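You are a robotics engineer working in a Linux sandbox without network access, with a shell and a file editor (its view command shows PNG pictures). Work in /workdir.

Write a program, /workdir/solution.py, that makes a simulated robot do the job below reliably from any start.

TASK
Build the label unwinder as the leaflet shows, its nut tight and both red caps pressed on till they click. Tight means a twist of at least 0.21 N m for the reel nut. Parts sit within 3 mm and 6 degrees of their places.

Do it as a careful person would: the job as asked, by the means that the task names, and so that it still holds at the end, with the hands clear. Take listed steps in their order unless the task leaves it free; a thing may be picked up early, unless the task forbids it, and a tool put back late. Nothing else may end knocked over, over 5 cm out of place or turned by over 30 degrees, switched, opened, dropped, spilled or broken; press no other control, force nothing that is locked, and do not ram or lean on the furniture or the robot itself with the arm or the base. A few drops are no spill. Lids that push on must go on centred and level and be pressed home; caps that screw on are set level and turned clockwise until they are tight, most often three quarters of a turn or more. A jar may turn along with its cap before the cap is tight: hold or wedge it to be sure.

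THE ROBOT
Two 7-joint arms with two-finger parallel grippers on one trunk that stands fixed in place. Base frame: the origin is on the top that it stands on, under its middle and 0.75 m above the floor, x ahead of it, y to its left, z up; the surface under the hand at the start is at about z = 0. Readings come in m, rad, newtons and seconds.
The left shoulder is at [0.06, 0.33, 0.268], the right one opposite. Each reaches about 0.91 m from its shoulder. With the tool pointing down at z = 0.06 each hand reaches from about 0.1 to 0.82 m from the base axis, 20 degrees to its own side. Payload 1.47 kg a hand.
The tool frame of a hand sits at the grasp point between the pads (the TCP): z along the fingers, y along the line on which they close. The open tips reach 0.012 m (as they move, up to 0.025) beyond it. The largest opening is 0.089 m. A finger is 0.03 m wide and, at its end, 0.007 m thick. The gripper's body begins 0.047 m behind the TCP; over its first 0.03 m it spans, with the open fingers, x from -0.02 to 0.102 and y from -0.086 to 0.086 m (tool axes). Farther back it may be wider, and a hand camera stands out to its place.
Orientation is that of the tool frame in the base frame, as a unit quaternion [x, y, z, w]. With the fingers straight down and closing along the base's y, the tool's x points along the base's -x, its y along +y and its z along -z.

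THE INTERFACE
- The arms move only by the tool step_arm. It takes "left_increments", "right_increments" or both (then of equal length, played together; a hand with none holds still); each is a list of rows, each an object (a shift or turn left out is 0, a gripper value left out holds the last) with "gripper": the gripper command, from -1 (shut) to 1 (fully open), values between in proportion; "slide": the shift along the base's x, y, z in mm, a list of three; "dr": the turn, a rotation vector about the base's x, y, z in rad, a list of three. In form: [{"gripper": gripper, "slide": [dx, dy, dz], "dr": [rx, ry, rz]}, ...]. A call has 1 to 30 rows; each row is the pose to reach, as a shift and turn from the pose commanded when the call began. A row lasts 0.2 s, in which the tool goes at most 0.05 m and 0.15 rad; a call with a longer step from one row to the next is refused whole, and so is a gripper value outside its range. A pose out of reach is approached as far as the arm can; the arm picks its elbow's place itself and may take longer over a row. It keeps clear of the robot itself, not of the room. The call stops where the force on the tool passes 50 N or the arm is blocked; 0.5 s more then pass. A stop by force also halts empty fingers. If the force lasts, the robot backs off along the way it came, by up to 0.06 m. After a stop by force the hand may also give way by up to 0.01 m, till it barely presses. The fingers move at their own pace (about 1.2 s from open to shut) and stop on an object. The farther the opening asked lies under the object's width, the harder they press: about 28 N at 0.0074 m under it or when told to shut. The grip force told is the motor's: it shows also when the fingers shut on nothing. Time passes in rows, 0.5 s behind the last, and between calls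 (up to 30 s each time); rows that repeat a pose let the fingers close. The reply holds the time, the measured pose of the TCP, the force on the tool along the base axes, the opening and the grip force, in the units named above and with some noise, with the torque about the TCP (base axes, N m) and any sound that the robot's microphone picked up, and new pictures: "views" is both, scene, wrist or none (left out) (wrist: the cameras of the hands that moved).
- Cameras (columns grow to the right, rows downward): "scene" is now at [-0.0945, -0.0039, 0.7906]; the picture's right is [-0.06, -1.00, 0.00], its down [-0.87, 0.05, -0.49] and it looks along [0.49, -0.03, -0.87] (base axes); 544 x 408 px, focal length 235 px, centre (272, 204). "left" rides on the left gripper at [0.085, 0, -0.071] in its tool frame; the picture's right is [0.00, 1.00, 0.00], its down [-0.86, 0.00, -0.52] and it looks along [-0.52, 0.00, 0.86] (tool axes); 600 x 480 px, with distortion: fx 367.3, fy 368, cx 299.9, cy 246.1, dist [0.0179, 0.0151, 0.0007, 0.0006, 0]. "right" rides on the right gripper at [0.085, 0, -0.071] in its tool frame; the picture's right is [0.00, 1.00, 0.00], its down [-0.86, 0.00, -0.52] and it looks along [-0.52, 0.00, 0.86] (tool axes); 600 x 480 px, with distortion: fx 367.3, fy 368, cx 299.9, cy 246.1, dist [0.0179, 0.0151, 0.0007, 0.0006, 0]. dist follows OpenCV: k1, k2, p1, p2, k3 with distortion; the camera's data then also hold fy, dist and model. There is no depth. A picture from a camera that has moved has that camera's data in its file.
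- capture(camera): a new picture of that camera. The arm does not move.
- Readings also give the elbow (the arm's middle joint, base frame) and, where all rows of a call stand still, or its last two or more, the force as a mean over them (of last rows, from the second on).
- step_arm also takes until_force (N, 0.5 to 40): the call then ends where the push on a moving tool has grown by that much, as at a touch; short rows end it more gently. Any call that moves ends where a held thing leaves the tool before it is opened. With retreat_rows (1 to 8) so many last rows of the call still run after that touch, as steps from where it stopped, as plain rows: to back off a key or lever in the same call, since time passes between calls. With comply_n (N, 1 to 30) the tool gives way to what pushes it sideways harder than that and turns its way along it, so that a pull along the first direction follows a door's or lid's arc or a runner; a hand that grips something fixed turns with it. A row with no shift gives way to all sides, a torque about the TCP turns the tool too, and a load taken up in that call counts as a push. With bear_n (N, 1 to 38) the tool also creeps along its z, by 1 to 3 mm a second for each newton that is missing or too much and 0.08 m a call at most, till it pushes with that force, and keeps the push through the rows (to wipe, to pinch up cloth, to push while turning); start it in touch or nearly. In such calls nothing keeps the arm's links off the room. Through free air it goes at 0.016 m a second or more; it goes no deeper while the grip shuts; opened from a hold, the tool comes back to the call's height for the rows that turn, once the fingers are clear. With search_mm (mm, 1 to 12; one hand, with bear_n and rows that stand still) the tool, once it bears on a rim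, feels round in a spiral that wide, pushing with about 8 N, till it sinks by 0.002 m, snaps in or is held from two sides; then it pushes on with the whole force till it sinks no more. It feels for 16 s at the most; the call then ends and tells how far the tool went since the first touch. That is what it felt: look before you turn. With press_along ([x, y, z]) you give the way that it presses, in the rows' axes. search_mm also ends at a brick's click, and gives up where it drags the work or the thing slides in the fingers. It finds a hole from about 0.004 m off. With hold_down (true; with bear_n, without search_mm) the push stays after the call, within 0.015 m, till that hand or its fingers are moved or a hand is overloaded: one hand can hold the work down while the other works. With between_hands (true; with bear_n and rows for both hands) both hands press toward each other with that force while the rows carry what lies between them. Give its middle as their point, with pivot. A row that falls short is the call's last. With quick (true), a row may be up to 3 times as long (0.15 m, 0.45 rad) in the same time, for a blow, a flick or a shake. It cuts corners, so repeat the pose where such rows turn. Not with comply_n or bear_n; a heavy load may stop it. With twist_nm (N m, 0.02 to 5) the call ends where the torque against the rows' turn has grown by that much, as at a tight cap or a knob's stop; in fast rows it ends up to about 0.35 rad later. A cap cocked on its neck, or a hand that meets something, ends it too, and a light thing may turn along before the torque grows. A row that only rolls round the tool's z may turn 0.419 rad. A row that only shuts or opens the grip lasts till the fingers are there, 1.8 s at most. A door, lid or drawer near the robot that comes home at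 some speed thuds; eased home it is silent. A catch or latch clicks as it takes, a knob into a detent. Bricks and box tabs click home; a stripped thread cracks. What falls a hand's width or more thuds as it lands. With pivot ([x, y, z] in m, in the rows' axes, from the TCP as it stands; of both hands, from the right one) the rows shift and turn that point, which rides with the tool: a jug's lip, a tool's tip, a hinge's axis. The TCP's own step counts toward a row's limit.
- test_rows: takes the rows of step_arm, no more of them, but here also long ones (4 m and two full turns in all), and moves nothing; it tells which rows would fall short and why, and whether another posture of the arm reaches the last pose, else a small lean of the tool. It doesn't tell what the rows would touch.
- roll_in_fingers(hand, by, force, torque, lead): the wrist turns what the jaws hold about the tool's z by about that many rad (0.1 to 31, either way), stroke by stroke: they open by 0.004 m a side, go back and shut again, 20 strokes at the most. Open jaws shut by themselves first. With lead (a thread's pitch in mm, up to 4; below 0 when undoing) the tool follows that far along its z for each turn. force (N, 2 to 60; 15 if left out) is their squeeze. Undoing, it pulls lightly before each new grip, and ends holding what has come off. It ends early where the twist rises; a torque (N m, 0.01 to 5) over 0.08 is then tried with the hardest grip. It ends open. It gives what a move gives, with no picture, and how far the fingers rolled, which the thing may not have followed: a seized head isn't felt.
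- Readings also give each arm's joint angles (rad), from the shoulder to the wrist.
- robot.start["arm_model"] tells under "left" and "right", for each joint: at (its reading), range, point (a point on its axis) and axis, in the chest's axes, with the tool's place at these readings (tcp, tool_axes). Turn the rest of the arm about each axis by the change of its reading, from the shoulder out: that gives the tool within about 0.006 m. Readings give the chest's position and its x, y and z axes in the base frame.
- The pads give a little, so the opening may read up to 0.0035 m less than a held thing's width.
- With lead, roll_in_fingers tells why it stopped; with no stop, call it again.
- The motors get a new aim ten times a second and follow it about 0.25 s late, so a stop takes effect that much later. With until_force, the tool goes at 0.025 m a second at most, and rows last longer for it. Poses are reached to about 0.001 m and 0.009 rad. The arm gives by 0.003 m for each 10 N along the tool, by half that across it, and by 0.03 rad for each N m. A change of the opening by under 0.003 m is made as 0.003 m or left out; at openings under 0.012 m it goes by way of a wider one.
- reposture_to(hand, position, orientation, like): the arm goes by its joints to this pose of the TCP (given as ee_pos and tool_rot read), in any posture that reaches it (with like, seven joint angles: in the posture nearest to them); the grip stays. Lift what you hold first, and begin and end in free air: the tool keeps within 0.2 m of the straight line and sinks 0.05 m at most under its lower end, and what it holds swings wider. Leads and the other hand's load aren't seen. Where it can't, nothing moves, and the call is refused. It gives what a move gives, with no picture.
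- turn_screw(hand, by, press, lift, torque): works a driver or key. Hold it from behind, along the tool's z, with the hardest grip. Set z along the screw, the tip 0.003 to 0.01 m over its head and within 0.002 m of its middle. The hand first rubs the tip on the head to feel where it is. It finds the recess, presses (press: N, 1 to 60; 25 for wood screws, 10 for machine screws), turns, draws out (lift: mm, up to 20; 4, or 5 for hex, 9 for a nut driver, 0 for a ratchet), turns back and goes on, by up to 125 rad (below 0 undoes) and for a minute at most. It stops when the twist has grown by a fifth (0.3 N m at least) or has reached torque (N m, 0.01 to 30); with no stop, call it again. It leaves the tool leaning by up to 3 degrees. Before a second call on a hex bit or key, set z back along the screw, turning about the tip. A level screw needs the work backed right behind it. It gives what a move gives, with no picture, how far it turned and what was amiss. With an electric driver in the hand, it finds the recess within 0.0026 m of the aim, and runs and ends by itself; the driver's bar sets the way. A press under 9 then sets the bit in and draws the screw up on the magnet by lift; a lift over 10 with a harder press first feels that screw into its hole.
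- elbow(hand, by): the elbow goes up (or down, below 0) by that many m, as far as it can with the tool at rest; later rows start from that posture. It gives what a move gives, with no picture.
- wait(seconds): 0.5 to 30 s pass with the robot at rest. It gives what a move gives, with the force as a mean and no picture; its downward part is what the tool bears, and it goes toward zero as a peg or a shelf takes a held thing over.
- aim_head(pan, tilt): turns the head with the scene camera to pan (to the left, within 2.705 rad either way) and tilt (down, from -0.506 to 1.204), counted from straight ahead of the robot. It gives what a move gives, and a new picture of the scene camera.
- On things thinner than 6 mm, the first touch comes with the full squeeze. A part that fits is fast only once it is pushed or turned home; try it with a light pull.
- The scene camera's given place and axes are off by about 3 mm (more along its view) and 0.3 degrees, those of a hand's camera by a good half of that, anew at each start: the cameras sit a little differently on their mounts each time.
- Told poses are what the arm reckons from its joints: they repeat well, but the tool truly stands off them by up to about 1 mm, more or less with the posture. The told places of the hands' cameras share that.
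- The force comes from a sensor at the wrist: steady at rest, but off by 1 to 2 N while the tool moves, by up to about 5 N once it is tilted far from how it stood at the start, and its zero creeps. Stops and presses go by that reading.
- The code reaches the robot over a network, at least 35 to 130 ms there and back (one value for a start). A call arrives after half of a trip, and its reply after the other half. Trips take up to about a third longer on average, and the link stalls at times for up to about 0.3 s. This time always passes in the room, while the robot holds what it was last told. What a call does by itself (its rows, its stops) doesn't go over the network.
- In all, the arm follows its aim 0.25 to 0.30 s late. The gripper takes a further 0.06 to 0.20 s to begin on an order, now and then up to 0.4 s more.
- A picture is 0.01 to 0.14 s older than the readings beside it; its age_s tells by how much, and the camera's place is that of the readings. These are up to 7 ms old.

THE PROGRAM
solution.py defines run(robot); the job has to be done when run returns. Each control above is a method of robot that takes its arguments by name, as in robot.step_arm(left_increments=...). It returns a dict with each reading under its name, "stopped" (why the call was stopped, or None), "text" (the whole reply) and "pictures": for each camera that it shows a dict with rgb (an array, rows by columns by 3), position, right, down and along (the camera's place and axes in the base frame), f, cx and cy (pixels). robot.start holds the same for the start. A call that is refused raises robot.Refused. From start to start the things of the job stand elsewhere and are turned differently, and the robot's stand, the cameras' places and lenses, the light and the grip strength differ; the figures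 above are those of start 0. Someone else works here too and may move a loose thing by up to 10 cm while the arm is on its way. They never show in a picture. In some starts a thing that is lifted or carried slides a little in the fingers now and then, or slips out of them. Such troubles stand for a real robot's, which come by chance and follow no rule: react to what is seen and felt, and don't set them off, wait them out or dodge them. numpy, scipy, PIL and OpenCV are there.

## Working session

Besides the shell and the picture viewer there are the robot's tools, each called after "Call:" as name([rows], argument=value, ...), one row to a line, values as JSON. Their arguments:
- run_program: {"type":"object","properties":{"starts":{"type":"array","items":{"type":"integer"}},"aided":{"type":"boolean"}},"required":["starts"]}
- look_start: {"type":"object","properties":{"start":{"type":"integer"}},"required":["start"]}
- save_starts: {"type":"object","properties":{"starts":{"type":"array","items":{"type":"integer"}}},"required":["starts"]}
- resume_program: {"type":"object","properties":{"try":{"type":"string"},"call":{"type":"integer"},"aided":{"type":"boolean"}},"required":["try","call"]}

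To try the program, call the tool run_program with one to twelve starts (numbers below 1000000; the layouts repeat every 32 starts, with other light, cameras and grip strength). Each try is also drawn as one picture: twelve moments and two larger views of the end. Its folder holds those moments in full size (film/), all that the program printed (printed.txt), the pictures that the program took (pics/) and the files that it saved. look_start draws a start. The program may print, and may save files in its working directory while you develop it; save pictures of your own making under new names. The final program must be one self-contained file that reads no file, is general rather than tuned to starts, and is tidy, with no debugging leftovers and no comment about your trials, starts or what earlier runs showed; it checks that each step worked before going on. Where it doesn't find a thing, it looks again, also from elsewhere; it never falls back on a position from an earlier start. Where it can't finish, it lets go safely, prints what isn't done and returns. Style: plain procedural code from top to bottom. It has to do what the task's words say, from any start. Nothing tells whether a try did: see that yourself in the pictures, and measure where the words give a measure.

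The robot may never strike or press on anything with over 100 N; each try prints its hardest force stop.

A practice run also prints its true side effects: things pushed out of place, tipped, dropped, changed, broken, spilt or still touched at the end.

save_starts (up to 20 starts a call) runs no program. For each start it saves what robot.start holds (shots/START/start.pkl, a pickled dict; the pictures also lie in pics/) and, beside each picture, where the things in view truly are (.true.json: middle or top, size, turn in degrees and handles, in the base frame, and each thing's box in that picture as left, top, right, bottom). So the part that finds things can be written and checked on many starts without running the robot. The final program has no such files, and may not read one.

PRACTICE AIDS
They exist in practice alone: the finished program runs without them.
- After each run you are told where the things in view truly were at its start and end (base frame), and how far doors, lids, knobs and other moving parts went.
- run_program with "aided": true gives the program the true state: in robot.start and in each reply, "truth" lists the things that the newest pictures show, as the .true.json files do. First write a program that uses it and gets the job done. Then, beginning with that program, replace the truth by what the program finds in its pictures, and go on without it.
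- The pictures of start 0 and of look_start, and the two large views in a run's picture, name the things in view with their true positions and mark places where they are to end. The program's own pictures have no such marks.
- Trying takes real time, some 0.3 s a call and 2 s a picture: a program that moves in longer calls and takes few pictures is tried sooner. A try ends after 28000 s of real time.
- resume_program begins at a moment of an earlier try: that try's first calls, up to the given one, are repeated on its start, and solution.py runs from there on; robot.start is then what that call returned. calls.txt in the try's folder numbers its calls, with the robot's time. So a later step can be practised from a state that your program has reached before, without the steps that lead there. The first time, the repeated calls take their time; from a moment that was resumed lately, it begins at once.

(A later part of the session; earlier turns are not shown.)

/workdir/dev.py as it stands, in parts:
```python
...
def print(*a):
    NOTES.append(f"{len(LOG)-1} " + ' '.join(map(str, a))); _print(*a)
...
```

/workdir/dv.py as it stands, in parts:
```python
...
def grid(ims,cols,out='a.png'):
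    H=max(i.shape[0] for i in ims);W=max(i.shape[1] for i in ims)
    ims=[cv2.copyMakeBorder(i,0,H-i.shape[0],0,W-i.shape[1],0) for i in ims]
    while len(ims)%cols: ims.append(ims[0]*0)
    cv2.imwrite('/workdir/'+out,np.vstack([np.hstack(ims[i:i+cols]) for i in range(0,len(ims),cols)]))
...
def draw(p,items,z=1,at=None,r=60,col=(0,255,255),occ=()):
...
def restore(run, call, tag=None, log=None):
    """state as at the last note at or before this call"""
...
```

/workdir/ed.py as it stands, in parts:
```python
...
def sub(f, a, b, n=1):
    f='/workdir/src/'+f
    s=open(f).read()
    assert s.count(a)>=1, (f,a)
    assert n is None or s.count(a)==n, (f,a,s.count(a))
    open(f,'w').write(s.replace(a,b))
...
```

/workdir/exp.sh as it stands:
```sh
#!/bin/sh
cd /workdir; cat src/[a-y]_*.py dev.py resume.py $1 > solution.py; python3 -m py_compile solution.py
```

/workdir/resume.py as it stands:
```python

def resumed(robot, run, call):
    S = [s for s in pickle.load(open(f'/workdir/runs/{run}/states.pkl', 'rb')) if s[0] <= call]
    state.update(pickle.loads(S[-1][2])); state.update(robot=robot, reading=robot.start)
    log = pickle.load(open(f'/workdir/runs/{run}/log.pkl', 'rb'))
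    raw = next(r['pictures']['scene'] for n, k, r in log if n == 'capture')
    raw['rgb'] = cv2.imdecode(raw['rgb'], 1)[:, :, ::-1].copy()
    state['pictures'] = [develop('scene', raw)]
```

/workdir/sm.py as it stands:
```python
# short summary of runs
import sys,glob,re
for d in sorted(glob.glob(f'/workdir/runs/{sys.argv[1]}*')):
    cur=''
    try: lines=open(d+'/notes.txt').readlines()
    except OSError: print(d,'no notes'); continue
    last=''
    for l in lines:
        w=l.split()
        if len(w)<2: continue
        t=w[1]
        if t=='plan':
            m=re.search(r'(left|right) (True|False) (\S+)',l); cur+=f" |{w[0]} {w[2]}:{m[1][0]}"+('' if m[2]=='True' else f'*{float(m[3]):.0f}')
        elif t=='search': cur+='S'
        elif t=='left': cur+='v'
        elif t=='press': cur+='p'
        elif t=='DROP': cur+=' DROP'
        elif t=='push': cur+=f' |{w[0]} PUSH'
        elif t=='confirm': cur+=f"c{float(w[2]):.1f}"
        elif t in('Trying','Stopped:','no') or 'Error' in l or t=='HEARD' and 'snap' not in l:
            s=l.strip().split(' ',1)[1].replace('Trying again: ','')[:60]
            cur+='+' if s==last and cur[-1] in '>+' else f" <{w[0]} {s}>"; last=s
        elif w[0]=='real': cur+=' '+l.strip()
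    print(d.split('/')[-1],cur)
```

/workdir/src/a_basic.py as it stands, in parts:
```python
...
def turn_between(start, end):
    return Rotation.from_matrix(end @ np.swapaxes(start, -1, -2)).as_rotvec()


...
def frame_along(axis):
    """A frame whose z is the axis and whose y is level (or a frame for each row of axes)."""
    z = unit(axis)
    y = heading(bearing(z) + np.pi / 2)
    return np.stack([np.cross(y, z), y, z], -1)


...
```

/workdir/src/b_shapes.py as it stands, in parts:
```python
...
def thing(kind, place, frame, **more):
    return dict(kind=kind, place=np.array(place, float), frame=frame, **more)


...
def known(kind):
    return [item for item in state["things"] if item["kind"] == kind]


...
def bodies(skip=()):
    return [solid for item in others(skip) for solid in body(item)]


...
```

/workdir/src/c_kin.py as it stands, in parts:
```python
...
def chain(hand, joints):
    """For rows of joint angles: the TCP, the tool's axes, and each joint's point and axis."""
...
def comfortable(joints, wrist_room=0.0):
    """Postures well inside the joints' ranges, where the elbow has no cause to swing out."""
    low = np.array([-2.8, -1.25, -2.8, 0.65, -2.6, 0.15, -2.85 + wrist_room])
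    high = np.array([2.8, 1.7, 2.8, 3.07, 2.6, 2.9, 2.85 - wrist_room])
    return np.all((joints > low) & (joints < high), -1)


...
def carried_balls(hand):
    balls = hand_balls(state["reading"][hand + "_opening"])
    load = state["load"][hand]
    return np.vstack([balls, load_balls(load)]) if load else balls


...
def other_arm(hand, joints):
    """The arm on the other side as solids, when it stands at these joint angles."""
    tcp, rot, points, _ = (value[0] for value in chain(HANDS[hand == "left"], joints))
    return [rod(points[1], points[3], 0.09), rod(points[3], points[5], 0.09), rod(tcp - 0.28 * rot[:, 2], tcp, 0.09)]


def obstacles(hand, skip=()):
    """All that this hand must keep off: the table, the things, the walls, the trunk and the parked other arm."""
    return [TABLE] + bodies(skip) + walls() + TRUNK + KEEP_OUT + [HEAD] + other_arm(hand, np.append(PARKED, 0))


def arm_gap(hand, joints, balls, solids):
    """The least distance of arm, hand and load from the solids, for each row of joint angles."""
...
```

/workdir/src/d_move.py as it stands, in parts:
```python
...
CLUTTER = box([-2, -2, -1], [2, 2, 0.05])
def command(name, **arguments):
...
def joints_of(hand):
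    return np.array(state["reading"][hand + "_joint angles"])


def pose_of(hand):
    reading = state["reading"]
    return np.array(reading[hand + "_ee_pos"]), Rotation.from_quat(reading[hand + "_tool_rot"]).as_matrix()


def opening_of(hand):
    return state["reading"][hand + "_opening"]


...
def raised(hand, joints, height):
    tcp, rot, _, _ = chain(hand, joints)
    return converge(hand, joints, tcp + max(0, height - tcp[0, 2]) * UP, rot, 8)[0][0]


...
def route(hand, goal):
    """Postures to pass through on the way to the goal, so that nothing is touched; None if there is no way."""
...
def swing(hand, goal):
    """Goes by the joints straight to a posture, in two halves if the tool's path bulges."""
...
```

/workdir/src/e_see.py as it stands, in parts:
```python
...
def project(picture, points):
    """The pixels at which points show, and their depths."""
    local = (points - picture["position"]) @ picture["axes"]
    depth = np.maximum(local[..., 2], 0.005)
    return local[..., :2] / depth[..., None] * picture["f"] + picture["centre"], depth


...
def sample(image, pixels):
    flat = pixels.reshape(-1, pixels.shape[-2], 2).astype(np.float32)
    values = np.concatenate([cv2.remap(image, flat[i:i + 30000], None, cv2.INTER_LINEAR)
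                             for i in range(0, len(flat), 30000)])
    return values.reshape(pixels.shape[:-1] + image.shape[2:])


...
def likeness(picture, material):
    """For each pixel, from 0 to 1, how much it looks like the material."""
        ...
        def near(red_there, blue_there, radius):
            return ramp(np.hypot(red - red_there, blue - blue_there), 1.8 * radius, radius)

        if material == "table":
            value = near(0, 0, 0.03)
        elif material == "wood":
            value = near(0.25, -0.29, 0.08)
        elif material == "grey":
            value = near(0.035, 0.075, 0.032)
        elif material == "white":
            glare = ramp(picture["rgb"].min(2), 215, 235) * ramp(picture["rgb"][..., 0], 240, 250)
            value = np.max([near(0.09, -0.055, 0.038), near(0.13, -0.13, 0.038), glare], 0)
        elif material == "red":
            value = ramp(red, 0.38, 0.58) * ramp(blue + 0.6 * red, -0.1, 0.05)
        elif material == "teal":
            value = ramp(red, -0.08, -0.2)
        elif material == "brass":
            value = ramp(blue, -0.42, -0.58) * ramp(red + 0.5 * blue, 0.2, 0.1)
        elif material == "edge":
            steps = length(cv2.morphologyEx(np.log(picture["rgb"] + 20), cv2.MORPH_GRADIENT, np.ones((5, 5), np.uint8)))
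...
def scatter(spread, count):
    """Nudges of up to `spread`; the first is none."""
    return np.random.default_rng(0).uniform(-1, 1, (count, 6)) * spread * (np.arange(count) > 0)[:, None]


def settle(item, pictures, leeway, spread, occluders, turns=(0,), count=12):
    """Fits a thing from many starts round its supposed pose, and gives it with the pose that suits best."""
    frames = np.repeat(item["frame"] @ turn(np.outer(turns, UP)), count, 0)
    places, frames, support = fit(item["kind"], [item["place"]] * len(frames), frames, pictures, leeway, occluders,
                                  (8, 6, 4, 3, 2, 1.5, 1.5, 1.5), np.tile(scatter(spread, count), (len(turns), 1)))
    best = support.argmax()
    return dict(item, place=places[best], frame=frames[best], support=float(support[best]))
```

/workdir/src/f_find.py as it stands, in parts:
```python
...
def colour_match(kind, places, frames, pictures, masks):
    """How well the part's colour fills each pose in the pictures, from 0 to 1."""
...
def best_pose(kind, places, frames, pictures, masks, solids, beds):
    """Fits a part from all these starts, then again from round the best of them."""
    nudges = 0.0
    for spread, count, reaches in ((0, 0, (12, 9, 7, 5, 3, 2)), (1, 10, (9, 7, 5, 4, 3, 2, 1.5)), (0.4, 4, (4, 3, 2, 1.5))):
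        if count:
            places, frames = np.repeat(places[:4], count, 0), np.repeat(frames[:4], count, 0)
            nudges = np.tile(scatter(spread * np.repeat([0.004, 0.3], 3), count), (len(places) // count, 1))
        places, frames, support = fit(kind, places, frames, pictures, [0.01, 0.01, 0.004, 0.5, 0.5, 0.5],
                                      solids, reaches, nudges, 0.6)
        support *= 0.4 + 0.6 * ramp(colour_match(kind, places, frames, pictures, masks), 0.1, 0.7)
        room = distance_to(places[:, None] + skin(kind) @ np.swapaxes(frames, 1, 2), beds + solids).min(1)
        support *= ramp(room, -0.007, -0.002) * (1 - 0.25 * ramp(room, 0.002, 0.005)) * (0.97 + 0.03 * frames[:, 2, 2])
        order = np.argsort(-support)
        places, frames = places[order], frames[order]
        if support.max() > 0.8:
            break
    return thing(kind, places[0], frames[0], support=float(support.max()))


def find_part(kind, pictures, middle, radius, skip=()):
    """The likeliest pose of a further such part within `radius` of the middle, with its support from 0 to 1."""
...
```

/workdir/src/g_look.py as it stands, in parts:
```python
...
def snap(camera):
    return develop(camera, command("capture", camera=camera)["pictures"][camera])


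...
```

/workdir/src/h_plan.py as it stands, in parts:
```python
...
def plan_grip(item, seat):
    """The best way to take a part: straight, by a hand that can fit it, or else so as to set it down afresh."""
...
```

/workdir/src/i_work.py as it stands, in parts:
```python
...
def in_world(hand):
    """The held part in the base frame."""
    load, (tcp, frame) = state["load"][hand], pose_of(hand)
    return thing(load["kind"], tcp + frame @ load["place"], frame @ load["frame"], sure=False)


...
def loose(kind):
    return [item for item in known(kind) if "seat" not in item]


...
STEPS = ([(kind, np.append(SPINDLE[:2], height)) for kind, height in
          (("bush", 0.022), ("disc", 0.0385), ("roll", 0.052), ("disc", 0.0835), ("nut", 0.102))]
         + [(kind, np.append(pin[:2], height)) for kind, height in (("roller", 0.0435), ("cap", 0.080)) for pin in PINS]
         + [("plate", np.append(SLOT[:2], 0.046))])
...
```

```bash
cd /workdir; python3 sm.py 025 | cut -c1-520; tail -14 runs/025_start149/notes.txt | cut -c1-150 | head -5; tail -6 runs/025_start140/notes.txt | cut -c1-150; tail -22 runs/025_start134/notes.txt | grep -i -A3 "snap" | cut -c1-120
```

```text
025_start133  |22 bush:rvc0.9 |41 disc:rvc0.8 |61 roll:rvc0.9 |80 disc:rvc0.7 |98 nut:r*75 |120 nut:rvvc0.8 |145 roller:rvvc0.9 |166 roller:rvc0.9 |185 cap:rvvpc0.9 |210 cap:rvpc0.9 |233 plate:rvvSvc0.7 real 1337s cpu 56s
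025_start134  |22 bush:rvc0.9 |41 disc:rvc0.8 |61 roll:r <71 the right arm did not get through: stopped (right hand): the> |79 roll:rvc0.8 |99 disc:rvc0.7 |117 nut:rvvSvc0.7 |145 roller:rvc0.9 |165 roller:rvc0.9 |186 cap:rvpc0.9 |211 cap:r*-90 |232 cap:r*75 |253 cap:rvvppc0.9 |279 plate:rvc0.6 real 1419s cpu 64s
025_start135  |23 bush:rvvSvc0.9 |43 disc:rvc0.8 |62 roll:rvc0.8 |81 disc:rvc0.6 |99 nut:rvc0.7 |157 roller:r*55 |178 roller:rvvvc0.9 |199 roller:r*75 |223 roller:rvvvvc0.8c0.8 |251 cap:rvvSvppc0.9 |278 cap:rvvppc0.9 |304 plate:rvc0.6 real 1504s cpu 126s
025_start139  |17 bush:lvvSvc0.9 |45 disc:lvc0.8 |72 roll:l*-35 |93 roll:lvc0.9 |112 disc:l*-20 |131 disc:lvc0.7 |153 nut:rvvc0.8 |181 roller:rvvc0.9 |202 roller:rvc0.9 |221 cap:rvvppc0.9 |247 cap:rvvppc0.9 |275 plate:rvvSvc0.8 real 1451s cpu 76s
025_start140  |27 bush:rvc0.9 |46 disc:rvc0.8 |69 roll:rvvc0.8 |90 disc:rvc0.7 |112 nut:lvc0.8 |142 roller:l*65 |165 roller:lvvvc0.9 |187 roller:l*-45 |206 roller:lvvc0.9 |232 cap:lvvSvppc0.9 |259 cap:l*65 <259 reposture_to was refused (it found no way there; nothing mov> |259 cap:l*65 <259 reposture_to was refused (it found no way there; nothing mov> |259 cap:l*65 <259 reposture_to was refused (it found no way there; nothing mov> |259 cap:l*65 <259 reposture_to was refused (it found no way there; nothing mov> |259
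025_start141  |17 bush:rvc0.9 |36 disc:rvvSvc0.8 |60 roll:rvvSvvSvS <86 the roll did not go on.>vc0.8 |96 disc:lvc0.7 |125 nut:l*-65 |147 nut:lvc0.9 |174 roller:lvc0.9 |193 roller:l*65 |215 roller:lvvc0.9c0.9 |241 cap:lvvppc0.9 |267 cap:lvppc0.9 |291 plate:rvc0.7 real 1703s cpu 88s
025_start142  |22 bush:r*135 |42 bush:lvvc0.9 |72 disc:lvc0.8 |98 roll:rvc0.9 |117 disc:rvvSvc0.8 |138 nut:rvc0.8 |161 roller:rvc0.9 |180 roller:rvc0.9 |199 cap:rvvpc0.9 |224 cap:rvvpc0.9 |250 plate:rvvSvc0.8 real 1298s cpu 59s
025_start143  |23 bush:r <26 the bush is not where it was.> |42 bush:rvc0.9 |61 disc:rvc0.8 |85 roll:rvc0.8 |104 disc:rvc0.7 |126 nut:rvc0.8 |153 roller:r*135 |173 roller:rvc0.9c0.8 |198 roller:r*-110 |222 roller:rvc0.9c0.9 |246 cap:rvvpc0.9 |271 cap:rvvpc0.9 |297 plate:rvc0.7 real 1488s cpu 102s
025_start144  |22 bush:rvc0.9 |41 disc:rvc0.7 |60 roll:r <68 the fingers did not get round the roll.> |76 roll:rvc0.8 |95 disc:rvc0.7 |113 nut:rvc0.8 |136 roller:rvc0.9 |155 roller:rvc0.9 |174 cap:rvvpc0.9 |199 cap:r*-45 |220 cap:rvpc0.9 |244 plate:rvvSvSvc0.8 real 1446s cpu 58s
025_start149  |25 bush:l*-20 <33 no clear way for the left arm.> |33 bush:l*-160 <33 no clear way for the left arm.> |33 bush:l*-160 <33 no clear way for the left arm.> |33 bush:l*-160 <33 no clear way for the left arm.> |33 bush:l*-160 <33 no clear way for the left arm.> |33 bush:l*-160 <33 no clear way for the left arm.> |33 bush:l*-160 <33 no clear way for the left arm.> |33 bush:l*-160 <33 no clear way for the left arm.> |33 bush:l*-160 <33 no clear way for the left arm.> <33 Stopped: the bush could not be fitt
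025_start157  |17 bush:lvc0.9 |45 disc:lvc0.8 |71 roll:lvvSvc0.8 |95 disc:l*20 |114 disc:lvc0.7 |139 nut:r*-45 |160 nut:rvc0.8 |187 roller:rvvvc0.9 |209 roller:r*65 |232 roller:rvvc0.9 |252 cap:rvvpc0.9 |277 cap:rvvpc0.9 |302 plate:rvvSvc0.7 real 1533s cpu 108s
025_start159  |21 bush:rvc0.9 |44 disc:rvc0.8 |69 roll:r <77 the fingers did not get round the roll.> |87 roll:rvc0.8 |106 disc:r*-20 |125 disc:rvvc0.7 |149 nut:r*45 |169 nut:rvc0.8 |200 roller:rvc0.9 |219 roller:r*55 |240 roller:rvc0.9c0.8 |264 cap:rvvpc0.9 |289 cap:rvvpc0.9 |314 plate:rvc0.8 real 1485s cpu 100s
33 plan bush [  6.1 124.2  11.3] ax[-0.37, 0.11, 0.92] s=0.89 left False -160 [-8.   0.  19.7] 0.048 3.957
33 Trying again: no clear way for the left arm.
33 plan bush [  6.1 124.2  11.3] ax[-0.37, 0.11, 0.92] s=0.89 left False -160 [-8.   0.  19.7] 0.048 3.957
33 Trying again: no clear way for the left arm.
33 plan bush [  6.1 124.2  11.3] ax[-0.37, 0.11, 0.92] s=0.89 left False -160 [-8.   0.  19.7] 0.048 3.957
259 plan cap [ 157.9 -188.     8.8] ax[-0.99, 0.11, -0.0] s=0.86 left False 65 [ 0.9  0.  23.5] 0.032 7.987
259 Trying again: reposture_to was refused (it found no way there; nothing moved).
259 plan cap [ 157.9 -188.     8.8] ax[-0.99, 0.11, -0.0] s=0.86 left False 65 [ 0.9  0.  23.5] 0.032 7.987
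259 Trying again: reposture_to was refused (it found no way there; nothing moved).
259 Stopped: the cap could not be fitted. Not fitted: cap, plate.
real 1458s cpu 136s
276 HEARD snap
276 press 26 [ 322.6 -119.3  112.1] [-7.91, -6.4, 25.03]
279 confirm 0.9161 0.8972 [-0.   0.6 -0.7] 129
279 plan plate [ 545.3 -386.7   38. ] ax[0.0, 0.0, 1.0] s=0.00 right True 0 [-0.   0.  30.4] 0.02 0.0473
```

```bash
cd /workdir && for s in 133 139 142 144 157; do awk '/plan plate/{f=1} f' runs/025_start$s/notes.txt | grep -E "hover|search|left" | cut -c1-75 | tr '\n' ';'; echo; done; awk '$1>=60 && $1<=96' runs/025_start141/notes.txt | cut -c1-130; awk '$1>=60 && $1<=82' runs/025_start144/notes.txt | cut -c1-130;  awk '$1>=69 && $1<=93' runs/025_start159/notes.txt | cut -c1-130; grep -E "spot roller|inspect roller" runs/025_start135/notes.txt
```

```text
236 hover plate s=0.89 d=[-1.2 -0.2 -0.1] rot=[ 0.1  0.  -0.2];247 left 0.01959 [-0.3 -0.7 -0.6] [0.6, -0.2, 1.0];249 left 0.01959 [-0.7 -1.  -0.6] [0.9, -0.3, 0.7];250 search [-0.7  0.7 17.7] ): it sank and bears again, or is held from two;251 left 0.001185 [-0.8  0.3 17.8] [0.3, -1.2, 2.2];
278 hover plate s=0.78 d=[-0.  -0.8 -0.1] rot=[0.5 0.3 0.3];289 left 0.01876 [-1.2 -0.4  0.2] [-0.6, -0.6, 0.8];291 left 0.01856 [-0.6 -0.3  0.4] [-0.5, -0.6, 0.4];292 search [ 0.4 -1.7 18.3] ): it sank and bears again, or is held from two;293 left 0.0009611 [ 0.7 -1.  18. ] [-0.9, -0.2, 0.1];
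253 hover plate s=0.69 d=[-0.3  0.3 -0.1] rot=[-0.1 -0.2 -1.1];264 left 0.01983 [-0.8 -0.8 -0.8] [0.0, -0.1, 0.3];266 left 0.01983 [-0.8 -1.4 -0.8] [0.3, 0.4, 0.0];267 search [ 0.7  0.1 17.5] ): it sank and bears again, or is held from two;268 left 0.001533 [ 0.8 -0.4 17.5] [-0.6, -0.5, 2.5];
247 hover plate s=0.75 d=[-0.1  0.1 -0.1] rot=[ 0.1 -0.1  0.6];258 left 0.003734 [ 1.  -0.1 15.3] [0.2, 0.0, 0.8];260 left 0.003834 [ 0.7 -0.4 15.2] [0.5, -0.3, 0.5];261 search [ 0.5 -0.4 15.2] ;262 left 0.003734 [ 0.2 -0.6 15.3] [1.4, -0.6, 0.7];263 search [-0.5  0.3 15.3] ;264 left 0.003434 [-0.1  0.2 15.6] [0.8, 0.1, 1.0];
305 hover plate s=0.68 d=[ 0.7  0.7 -0.1] rot=[-0.1  0.1  0. ];316 left 0.01968 [-0.5  0.4 -0.7] [0.0, 0.8, 0.7];318 left 0.01958 [-0.7  0.2 -0.6] [0.1, 0.4, 0.9];319 search [-0.2 -0.6 17.6] ): it sank and bears again, or is held from two;320 left 0.001384 [-0.2 -1.  17.6] [0.0, 0.5, 0.5];
60 ends roll 4.783 0
60 inspect roll [293.6 296.2  29. ] ax[0.0, -0.0, 1.0] s=0.79
60 plan roll [293.6 296.2  29. ] ax[0.0, -0.0, 1.0] s=0.79 right True 0 [ 0.  0. 20.] 0.072 0.004855
63 hover roll s=0.80 d=[ 0.2 -0.5  0.2] rot=[-0.1  0.2 -0. ]
63 ends roll 2.464 0
66 grip right [ 0.  -0.5  0.6] 0.0545 None
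69 load roll s=0.68 d=[-0.3  0.5 -0.4] rot=[ 0.  -0.4  0. ]
71 load roll s=0.76 d=[1.1 0.4 4.5] rot=[ 0.1  0.5 -0. ]
71 base base s=0.82 d=[-0.1  0.  -0.4] rot=[-0.1 -0.1  0. ]
76 left 0.02685 [-0.2 -0.2 51.1] [-0.2, 0.1, 0.7]
78 left 0.02625 [ 0.  -0.5 51.7] [-0.3, 0.0, -0.3]
79 search [ 0.8  1.2 69.4] 
80 left 0.008551 [ 0.9  1.1 69.4] [0.0, 0.0, 1.0]
82 left 0.008551 [ 1.2  1.3 69.4] [-0.3, -0.2, 0.9]
83 search [ 0.4  1.6 69.5] 
84 left 0.008651 [ 0.4  2.  69.4] [3.3, -0.3, 0.1]
85 search [ 2.1  0.2 69.4] 
86 Trying again: the roll did not go on.
88 load roll s=0.66 d=[ 0.  -0.4  6.3] rot=[ 0. -0. -0.]
88 base base s=0.83 d=[ 0.2  0.  -0.3] rot=[-0.  -0.1  0. ]
93 left 0.002277 [ 0.4 -0.  75.7] [-0.3, 0.3, 0.9]
96 confirm 0.7974 0.7965 [ 0.  -0.2  0.6] 165.3
96 plan disc [397.7 309.3  18.5] ax[0.0, -0.0, 1.0] s=0.82 left True 0 [ 0.  0. 24.] 0.04 0.6144
60 confirm 0.7357 0.8073 [-0.1  0.   0.3] -60.69
60 plan roll [ 96.9 103.2  29. ] ax[0.0, 0.0, 1.0] s=0.82 right True 0 [ 0.  0. 20.] 0.072 0.09099
63 hover roll s=0.79 d=[0.9 0.1 0.2] rot=[-0.4 -0.   0. ]
63 ends roll 2.326 0
66 grip right [-0.2  0.3  0. ] 0 None
68 Trying again: the fingers did not get round the roll.
72 ends roll 0.5752 0
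72 inspect roll [127.1  93.   50.8] ax[-0.64, -0.56, 0.53] s=0.16
76 ends roll 0.1688 0
76 spot roll [164.2  69.2  29. ] ax[-0.0, 0.0, 1.0] s=0.80
76 plan roll [164.2  69.2  29. ] ax[-0.0, 0.0, 1.0] s=0.80 right True 0 [ 0.  0. 20.] 0.072 0.02421
79 hover roll s=0.82 d=[-0.2  0.9  0.2] rot=[ 0.1  0.4 -0. ]
79 ends roll 2.767 0
82 grip right [-0.3  0.2  0.6] 0.0556 None
69 ends roll 5.052 0
69 inspect roll [88.3 75.9 29. ] ax[0.0, 0.0, 1.0] s=0.82
69 plan roll [88.3 75.9 29. ] ax[0.0, 0.0, 1.0] s=0.82 right True 0 [ 0.  0. 24.] 0.072 0.3663
72 hover roll s=0.82 d=[ 0.1 -0.2  0.3] rot=[-0.2  0.   0. ]
72 ends roll 2.631 0
75 grip right [ 0.5  0.2 -0.2] 0 None
77 Trying again: the fingers did not get round the roll.
83 ends roll 0 0
83 inspect roll [74.7 69.1 35.1] ax[-0.8, -0.6, 0.02] s=0.15
87 ends roll 0 0
87 spot roll [148.6  23.2  29. ] ax[-0.0, 0.0, 1.0] s=0.83
87 plan roll [148.6  23.2  29. ] ax[-0.0, 0.0, 1.0] s=0.83 right True 0 [ 0.  0. 20.] 0.072 0.02498
90 hover roll s=0.82 d=[-0.5 -0.5  0.3] rot=[-0.1  0.2 -0. ]
90 ends roll 2.876 0
93 grip right [-0.4 -0.2 -0.4] 0.0555 None
14 spot roller [ 644.8 -392.1    8.8] ax[0.74, -0.68, 0.02] s=0.72
14 spot roller [ 678.5 -235.5    9. ] ax[0.81, 0.59, 0.02] s=0.57
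18 inspect roller [ 678.9 -236.7   11.8] ax[0.83, 0.54, 0.14] s=0.47
127 inspect roller [ 644.2 -391.7    9.9] ax[0.74, -0.68, 0.01] s=0.68
131 spot roller [ 670.5 -241.8   18.9] ax[0.8, 0.58, 0.18] s=0.31
135 spot roller [ 678.4 -235.4    8.9] ax[0.81, 0.59, 0.02] s=0.50
139 inspect roller [ 679.  -236.8   11.6] ax[0.83, 0.54, 0.13] s=0.50
143 spot roller [317.8  57.6  27.5] ax[0.61, 0.6, 0.51] s=0.35
147 spot roller [ 99.8 -22.2  20.1] ax[-0.57, -0.66, 0.49] s=0.24
153 spot roller [ 678.6 -236.     9.5] ax[0.81, 0.59, 0.0] s=0.76
157 inspect roller [ 677.6 -234.6   10. ] ax[-0.8, -0.6, 0.01] s=0.66
178 inspect roller [199.5  -0.6  35.5] ax[0.0, -0.0, 1.0] s=0.82
223 inspect roller [148.8 149.7  35.5] ax[0.0, -0.0, 1.0] s=0.83
```

```bash
cd /workdir && export OMP_NUM_THREADS=1 OPENBLAS_NUM_THREADS=1 && cat > v5.py <<'E'
from dv import *
log,pic=restore('025_start135',131); ims=[]
it=thing('roller',[.6786,-.236,.0095],frame_along([.81,.59,0]))
for c in (137,139,155,157):
    p=pic(c); s=settle(it,[p],[.005,.005,.002,.01,.01,.05],[.004,.004,0,0,0,0],[]); print(c,p['camera'],s['support'],s['place']); ims.append(draw(p,[s],2,it['place'],90))
    q=dict(p,rgb=np.dstack([likeness(p,'white')*255]*3)); ims.append(draw(q,[],2,it['place'],90))
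log,pic=restore('025_start141',69); 
for c in (69,71,88):
    log,pic=restore('025_start141',c,None,log); p=pic(c); p['clear'][:]=1; ims.append(draw(p,[in_world('right')],1,in_world('right')['place'],180))
grid(ims,4)
E
python3 v5.py
```

```text
137 right 0.6528518565782947 [ 0.6784 -0.2359  0.0095]
139 right 0.7049866082858185 [ 0.6787 -0.2356  0.0099]
155 right 0.6560040306520175 [ 0.677  -0.2328  0.0092]
157 right 0.8366274870965585 [ 0.6783 -0.2356  0.0098]
```

View /workdir/a.png

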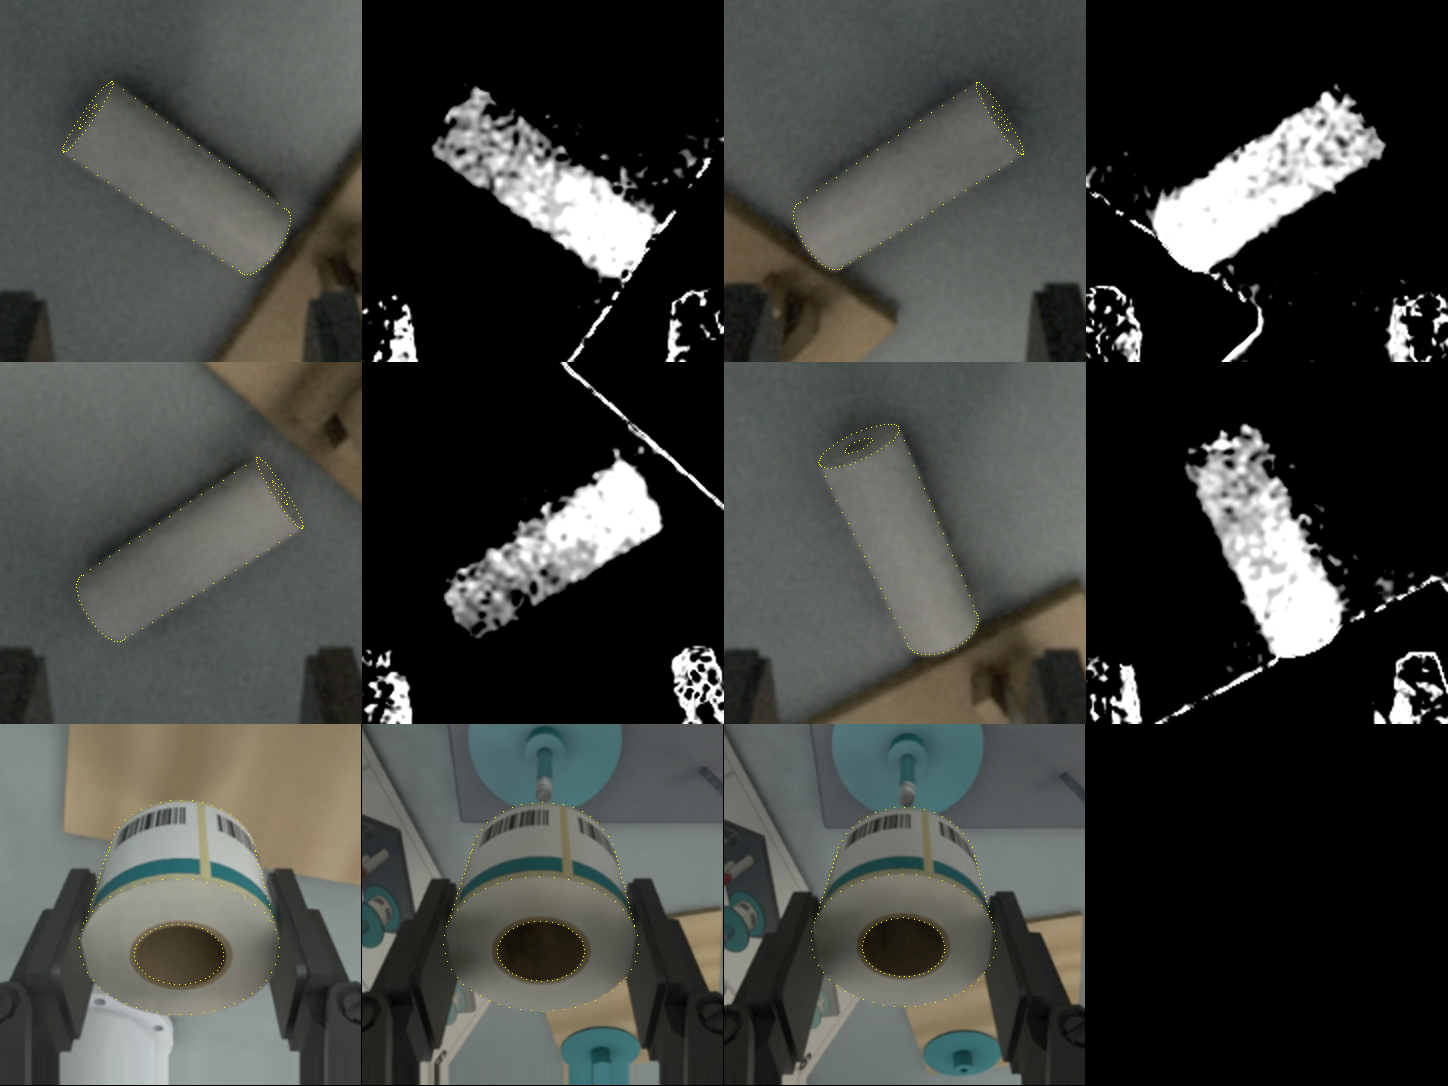

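```bash
cd /workdir && export OMP_NUM_THREADS=1 OPENBLAS_NUM_THREADS=1 && grep -hE " (inspect) " runs/02[015]_*/notes.txt runs/018*/notes.txt | awk '{s=substr($NF,3); if (s>0.28 && s<0.66) print}' | sort -t= -k2 | cut -c1-90; cat > v9.py <<'E'
from dv import *
log,pic=restore('025_start135',131); ims=[]
it=thing('roller',[.6786,-.236,.0095],frame_along([.81,.59,0]))
P=[pic(137),pic(139)]
s=settle(it,P,[.01,.01,.004,.5,.5,.5],[.002,.002,0,0,0,0],[]); print(s)
print(colour_match('roller',s['place'][None],s['frame'][None],P,[p['clear'] for p in P]))
for p in P:
    u=project(p,it['place']+np.linspace(-.022,.022,5)[:,None]*it['frame'][:,2])[0]; print(sample(cv2.blur(p['chroma'],(9,9)),u).T)
print(find_part('roller',P,it['place'],.03))
E
python3 v9.py
```

```text
50 inspect disc [191.3  37.9  23.1] ax[0.02, 0.09, 1.0] s=0.31
225 inspect nut [ 284.2 -193.7   30.6] ax[-0.58, -0.59, 0.56] s=0.36
211 inspect nut [ 287.6 -186.6   25.2] ax[0.07, -0.05, 1.0] s=0.38
239 inspect nut [ 289.5 -187.6   26.3] ax[-0.31, -0.5, 0.81] s=0.39
18 inspect roller [ 678.9 -236.7   11.8] ax[0.83, 0.54, 0.14] s=0.47
27 inspect roll [111.2  76.   29. ] ax[-0.0, 0.0, 1.0] s=0.47
261 inspect nut [ 291.4 -183.2   29. ] ax[0.0, 0.0, 1.0] s=0.48
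139 inspect roller [ 679.  -236.8   11.6] ax[0.83, 0.54, 0.13] s=0.50
138 inspect roll [111.1  75.9  29. ] ax[-0.0, 0.0, 1.0] s=0.52
17 inspect roller [ 392.7 -408.6    8.8] ax[-0.81, -0.58, 0.05] s=0.52
270 inspect nut [ 291.6 -183.9   24. ] ax[0.02, 0.0, -1.0] s=0.56
255 inspect nut [ 292.  -183.8   24.4] ax[0.0, -0.0, -1.0] s=0.57
220 inspect nut [ 292.4 -183.2   23.7] ax[-0.01, -0.01, -1.0] s=0.61
128 inspect roller [ 384.3 -299.1    9.8] ax[0.86, 0.52, 0.0] s=0.62
17 inspect roller [ 145.4 -274.9    8.9] ax[-0.83, 0.55, 0.01] s=0.65
{'kind': 'roller', 'place': array([ 0.6786, -0.2358,  0.0096]), 'frame': array([[-0.0089, -0.5914,  0.8063],
       [-0.0065,  0.8064,  0.5913],
       [-0.9999,  0.    , -0.011 ]]), 'support': 0.6799616355420712}
[0.7622]
[[ 0.0803  0.0707  0.0602  0.0562  0.0491]
 [-0.0406 -0.0289 -0.0239 -0.0193 -0.0213]]
[[ 0.0845  0.0783  0.0686  0.0588  0.0639]
 [-0.0323 -0.0255 -0.0186 -0.0273 -0.0161]]
{'kind': 'roller', 'place': array([ 0.6792, -0.2346,  0.0114]), 'frame': array([[-0.1054,  0.5514, -0.8276],
       [-0.0696, -0.8343, -0.547 ],
       [-0.992 ,  0.    ,  0.1263]]), 'support': 0.5325524409477314}
```

```bash
cd /workdir && export OMP_NUM_THREADS=1 OPENBLAS_NUM_THREADS=1 && python3 - <<'E'
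from ed import *
sub('f_find.py','''    for spread, count, reaches in ((0, 0, (12, 9, 7, 5, 3, 2)), (1, 10, (9, 7, 5, 4, 3, 2, 1.5)), (0.4, 4, (4, 3, 2, 1.5))):
        if count:
            places, frames = np.repeat(places[:4], count, 0), np.repeat(frames[:4], count, 0)
            nudges = np.tile(scatter(spread * np.repeat([0.004, 0.3], 3), count), (len(places) // count, 1))
''','''    for spread, reaches in ((0, (12, 9, 7, 5, 3, 2)), (1, (9, 7, 5, 4, 3, 2, 1.5)), (0.5, (6, 4, 3, 2, 1.5, 1.5))):
        if spread:
            places, frames = np.tile(places[:4], (12, 1)), np.tile(frames[:4], (12, 1, 1))
            nudges = scatter(spread * np.repeat([0.004, 0.3], 3), len(places))
''')
sub('e_see.py','''            value = np.max([near(0.09, -0.055, 0.038), near(0.13, -0.13, 0.038), glare], 0)''','''            value = np.max([near(0.07, -0.025, 0.02), near(0.09, -0.055, 0.038), near(0.13, -0.13, 0.038), glare], 0)''')
E
python3 v9.py | tail -3; cat t5.py | head -40; cat > w1.py <<'E'
from dv import *
log,pic=restore('025_start149',33)
it=known('bush')[0]; g=plan_grip(it,STEPS[0][1]); h=g['hand']; q0=joints_of(h); q=g['joints']; print(q0,q,chain(h,q0)[0],chain(h,q)[0],g['frame'])
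S=obstacles(h)+other_arm(h,joints_of('right'))
for name,a,b in (('direct',q0,q),('up',raised(h,q,.27),q)):
    P=np.linspace(a,b,12); print(name,a,comfortable(a),arm_gap(h,P,carried_balls(h),S),[int(np.argmin([arm_gap(h,p,carried_balls(h),[s])[0] for s in S])) for p in P], arm_gap(h,P,carried_balls(h),[CLUTTER]))
print(len(S),len(bodies()),opening_of(h))
log,pic=restore('025_start140',259)
it=loose('cap')[0]; g=plan_grip(it,STEPS[8][1]); h=g['hand']; q0=joints_of(h); q=g['joints']; print(q0,q,chain(h,q0)[0],chain(h,q)[0],g['frame']); print(route(h,q))
S=obstacles(h)+other_arm(h,joints_of('right'))
P=np.linspace(q0,q,12); print(arm_gap(h,P,carried_balls(h),S),[int(np.argmin([arm_gap(h,p,carried_balls(h),[s])[0] for s in S]))-len(bodies()) for p in P]); print(chain(h,P)[0])
E
python3 w1.py
```

```text
{'kind': 'roller', 'place': array([ 0.6786, -0.2358,  0.0096]), 'frame': array([[-0.009 ,  0.5914, -0.8063],
       [-0.0066, -0.8063, -0.5914],
       [-0.9999,  0.    ,  0.0112]]), 'support': 0.6596672052805519}
from cache import *
import time
N=dict(roll=1,disc=2,bush=1,roller=2,cap=2,nut=1)
def rep(it,th):
    tr=[t for t in th if t['kind']==it['kind']]
    if not tr: return f"{it['support']:.2f}/?"
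    t=min(tr,key=lambda t:length(t['place']-it['place'])); e=length(t['place']-it['place'])*1000; dt=tilt(it)-t['tilt']
    if it['kind'] in('roller','bush','roll'): dt=min(tilt(it),180-tilt(it))-min(t['tilt'],180-t['tilt'])
    return f"{it['support']:.2f}/{e:.0f}mm/{t['tilt']}{dt:+.0f}"+('!' if e>3 or abs(dt)>6 else '')
sel=[int(a) for a in sys.argv[1:]] or range(13)
for i in sel:
    d=DATA[i]; D,th,F=prepared(d,True); t0=time.time(); found=[]; o=[]
    for b in F[2:]:
        P=[p for t,p in D if t[0]==b['kind']]
        if not P: continue
        for k in (('disc','roll','bush') if b['kind']=='reel board' else ('cap','roller','nut')):
            s=[]
            for n in range(N[k]+1):
                cov=TRUNK+[x for t in F[:2]+found for x in body(t)]
                it=find_part(k,P,b['place'],.19,cov)
                if n==N[k]: s.append(f"({it['support']:.2f})"); break
                s.append(rep(it,th)); found.append(it)
            o.append(k+' '+' '.join(s))
    print(d[-7:],' | '.join(o),round(time.time()-t0)); o=[]; t0=time.time()
    for t in th[:0]:
        if t['kind'] in N:
            P=views_of(D,t)
            if len(P)<2: continue
            cov=TRUNK+[x for u in F[:2]+found if length(u['place']-t['place'])>.015 for x in body(u)]
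            o.append(t['kind']+' '+rep(find_part(t['kind'],P,t['place']+[.004,-.003,0],.02,cov),th))
    print('    close',' '.join(o),round(time.time()-t0),flush=True)
[ 1.     0.04  -0.03   2.053  0.003  1.047  2.541] [ 2.5764 -0.1538  0.      2.7905 -0.606   1.13    2.7247] [[ 0.3286 -0.0628  0.2083]] [[-0.0401  0.1382  0.0751]] [[ 0.7016 -0.2897  0.6511]
 [-0.2123 -0.9571 -0.197 ]
 [ 0.6802 -0.     -0.733 ]]
direct [ 1.     0.04  -0.03   2.053  0.003  1.047  2.541] True [ 0.0876  0.0836  0.0781  0.0472  0.0131 -0.0224 -0.0609 -0.0427 -0.022  -0.0062  0.0144  0.0384] [4, 4, 5, 30, 30, 31, 31, 31, 30, 29, 29, 29] [0.1454 0.125  0.1061 0.0888 0.0731 0.059  0.0464 0.0354 0.0259 0.0178 0.0112 0.0058]
up [ 2.6022 -0.5741  0.0485  2.5202 -0.4916  1.7422  2.3949] True [0.0217 0.0321 0.0426 0.0532 0.0536 0.0543 0.0558 0.0509 0.0471 0.045  0.0376 0.0384] [27, 27, 27, 27, 31, 31, 31, 30, 30, 29, 29, 29] [0.2007 0.1831 0.1652 0.1471 0.1289 0.1107 0.0925 0.0745 0.0567 0.0393 0.0223 0.0058]
43 26 0.0888
[ 1.086 -0.358  0.044  2.588  0.019  0.909 -0.913] [ 1.588   0.3521  0.      2.0633 -0.6342  0.7912 -1.1935] [[0.2054 0.0214 0.1657]] [[ 0.1236 -0.1843  0.0849]] [[-0.9008  0.1075  0.4207]
 [ 0.0974  0.9942 -0.0455]
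 [-0.4231  0.     -0.9061]]
[array([ 1.588 ,  0.3521,  0.    ,  2.0633, -0.6342,  0.7912, -1.1935])]
[0.0564 0.0537 0.0518 0.0479 0.0438 0.0456 0.0449 0.0471 0.0511 0.0349 0.023  0.009 ] [0, 0, 0, -20, -20, -20, -6, -6, 14, 14, 14, 5]
[[ 0.2054  0.0214  0.1657]
 [ 0.2056  0.0049  0.1629]
 [ 0.2047 -0.0126  0.1593]
 [ 0.2024 -0.0308  0.1548]
 [ 0.1986 -0.0497  0.1494]
 [ 0.1933 -0.0692  0.143 ]
 [ 0.1862 -0.0889  0.1357]
 [ 0.1774 -0.1086  0.1275]
 [ 0.1667 -0.1283  0.1183]
 [ 0.1542 -0.1476  0.1081]
 [ 0.1398 -0.1663  0.097 ]
 [ 0.1236 -0.1843  0.0849]]
```

```bash
cd /workdir && cat > e5.py <<'E'
def _run(robot):
    resumed(robot, '025_start140', 259)
    it=loose('cap')[0]; g=plan_grip(it,STEPS[8][1]); h=g['hand']; q0=joints_of(h); q=g['joints']
    now,F0=pose_of(h); P,F,_,_=chain(h,np.linspace(q0,q,12))
    r=command('test_rows', left_increments=[dict(slide=(1000*(p-now)).tolist(), dr=turn_between(F0,f).tolist()) for p,f in list(zip(P,F))+[(g['place'],g['frame'])]])
    print({k:v for k,v in r.items() if k!='pictures'})
    for s in (.5,.7,.8,.9,1):
        try: swing(h,q0+s*(q-q0)); print(s,'ok')
        except Trouble as t: print(s,t)
    snap('scene')
E
./exp.sh e5.py
```

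```text
(no output)
```

Call:
resume_program(try="025_start140", call=259)

```text
start 140: the program ran to its end; ended at 689 s after 7 calls; force stops 0; side effects: none; picture: runs/026_start140/film.png
truly, at the start (base frame, m): unwinder base middle [0.235, -0.036, 0.054], turned 139.0 degrees; reel disc middle [0.341, 0.291, 0.019], turned -96.0 degrees; reel disc middle [0.329, 0.171, 0.019], turned -96.0 degrees; pickup label roll middle [0.244, 0.3, 0.029], turned -96.0 degrees; brass bush middle [0.196, 0.17, 0.014], turned -83.0 degrees; guide roller middle [0.257, -0.405, 0.009], turned 179.0 degrees; guide roller middle [0.146, -0.275, 0.009], turned 57.0 degrees; peel plate middle [0.288, -0.338, 0.038], turned -94.0 degrees; reel nut middle [0.316, -0.29, 0.016], turned 176.0 degrees; unwinder leaflet middle [0.499, -0.022, 0.133], turned -94.0 degrees; guide board middle [0.253, -0.275, 0.012], turned -94.0 degrees; reel board middle [0.295, 0.235, 0.004], turned -96.0 degrees
truly, at the end (base frame, m): unwinder base middle [0.235, -0.036, 0.054], turned 139.0 degrees; reel disc middle [0.273, -0.069, 0.083], turned -30.0 degrees; reel disc middle [0.273, -0.069, 0.038], turned -51.0 degrees; guide roller middle [0.205, 0.02, 0.044], turned 28.0 degrees; guide roller middle [0.188, -0.037, 0.044], turned -138.0 degrees; peel plate middle [0.288, -0.338, 0.038], turned -94.0 degrees; reel nut middle [0.273, -0.069, 0.102], turned 79.0 degrees; pin cap middle [0.205, 0.02, 0.08], turned 18.0 degrees; pin cap middle [0.158, -0.188, 0.008], turned 84.0 degrees; guide board middle [0.253, -0.275, 0.012], turned -94.0 degrees; unwinder leaflet middle [0.499, -0.022, 0.133], turned -94.0 degrees; reel board middle [0.295, 0.235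, 0.004], turned -96.0 degrees
{'stopped': None, 'text': 'left hand would fall short: row 12, 13 (row 12: the arm would meet the other arm; short by 0.01 m and 0.052 rad; no clear posture reaches the last pose from here; it does with the tool turned by [-0.244, 0.017, -0.105] rad about the base axes)', 'left hand would fall short': 'row 12, 13 (row 12: the arm would meet the other arm; short by 0.01 m and 0.052 rad; no clear posture reaches the last pose from here; it does with the tool turned by [-0.244, 0.017, -0.105] rad about the base axes)'}
0.5 ok
0.7 ok
0.8 ok
0.9 ok
1 reposture_to was refused (it found no way there; nothing moved)
```

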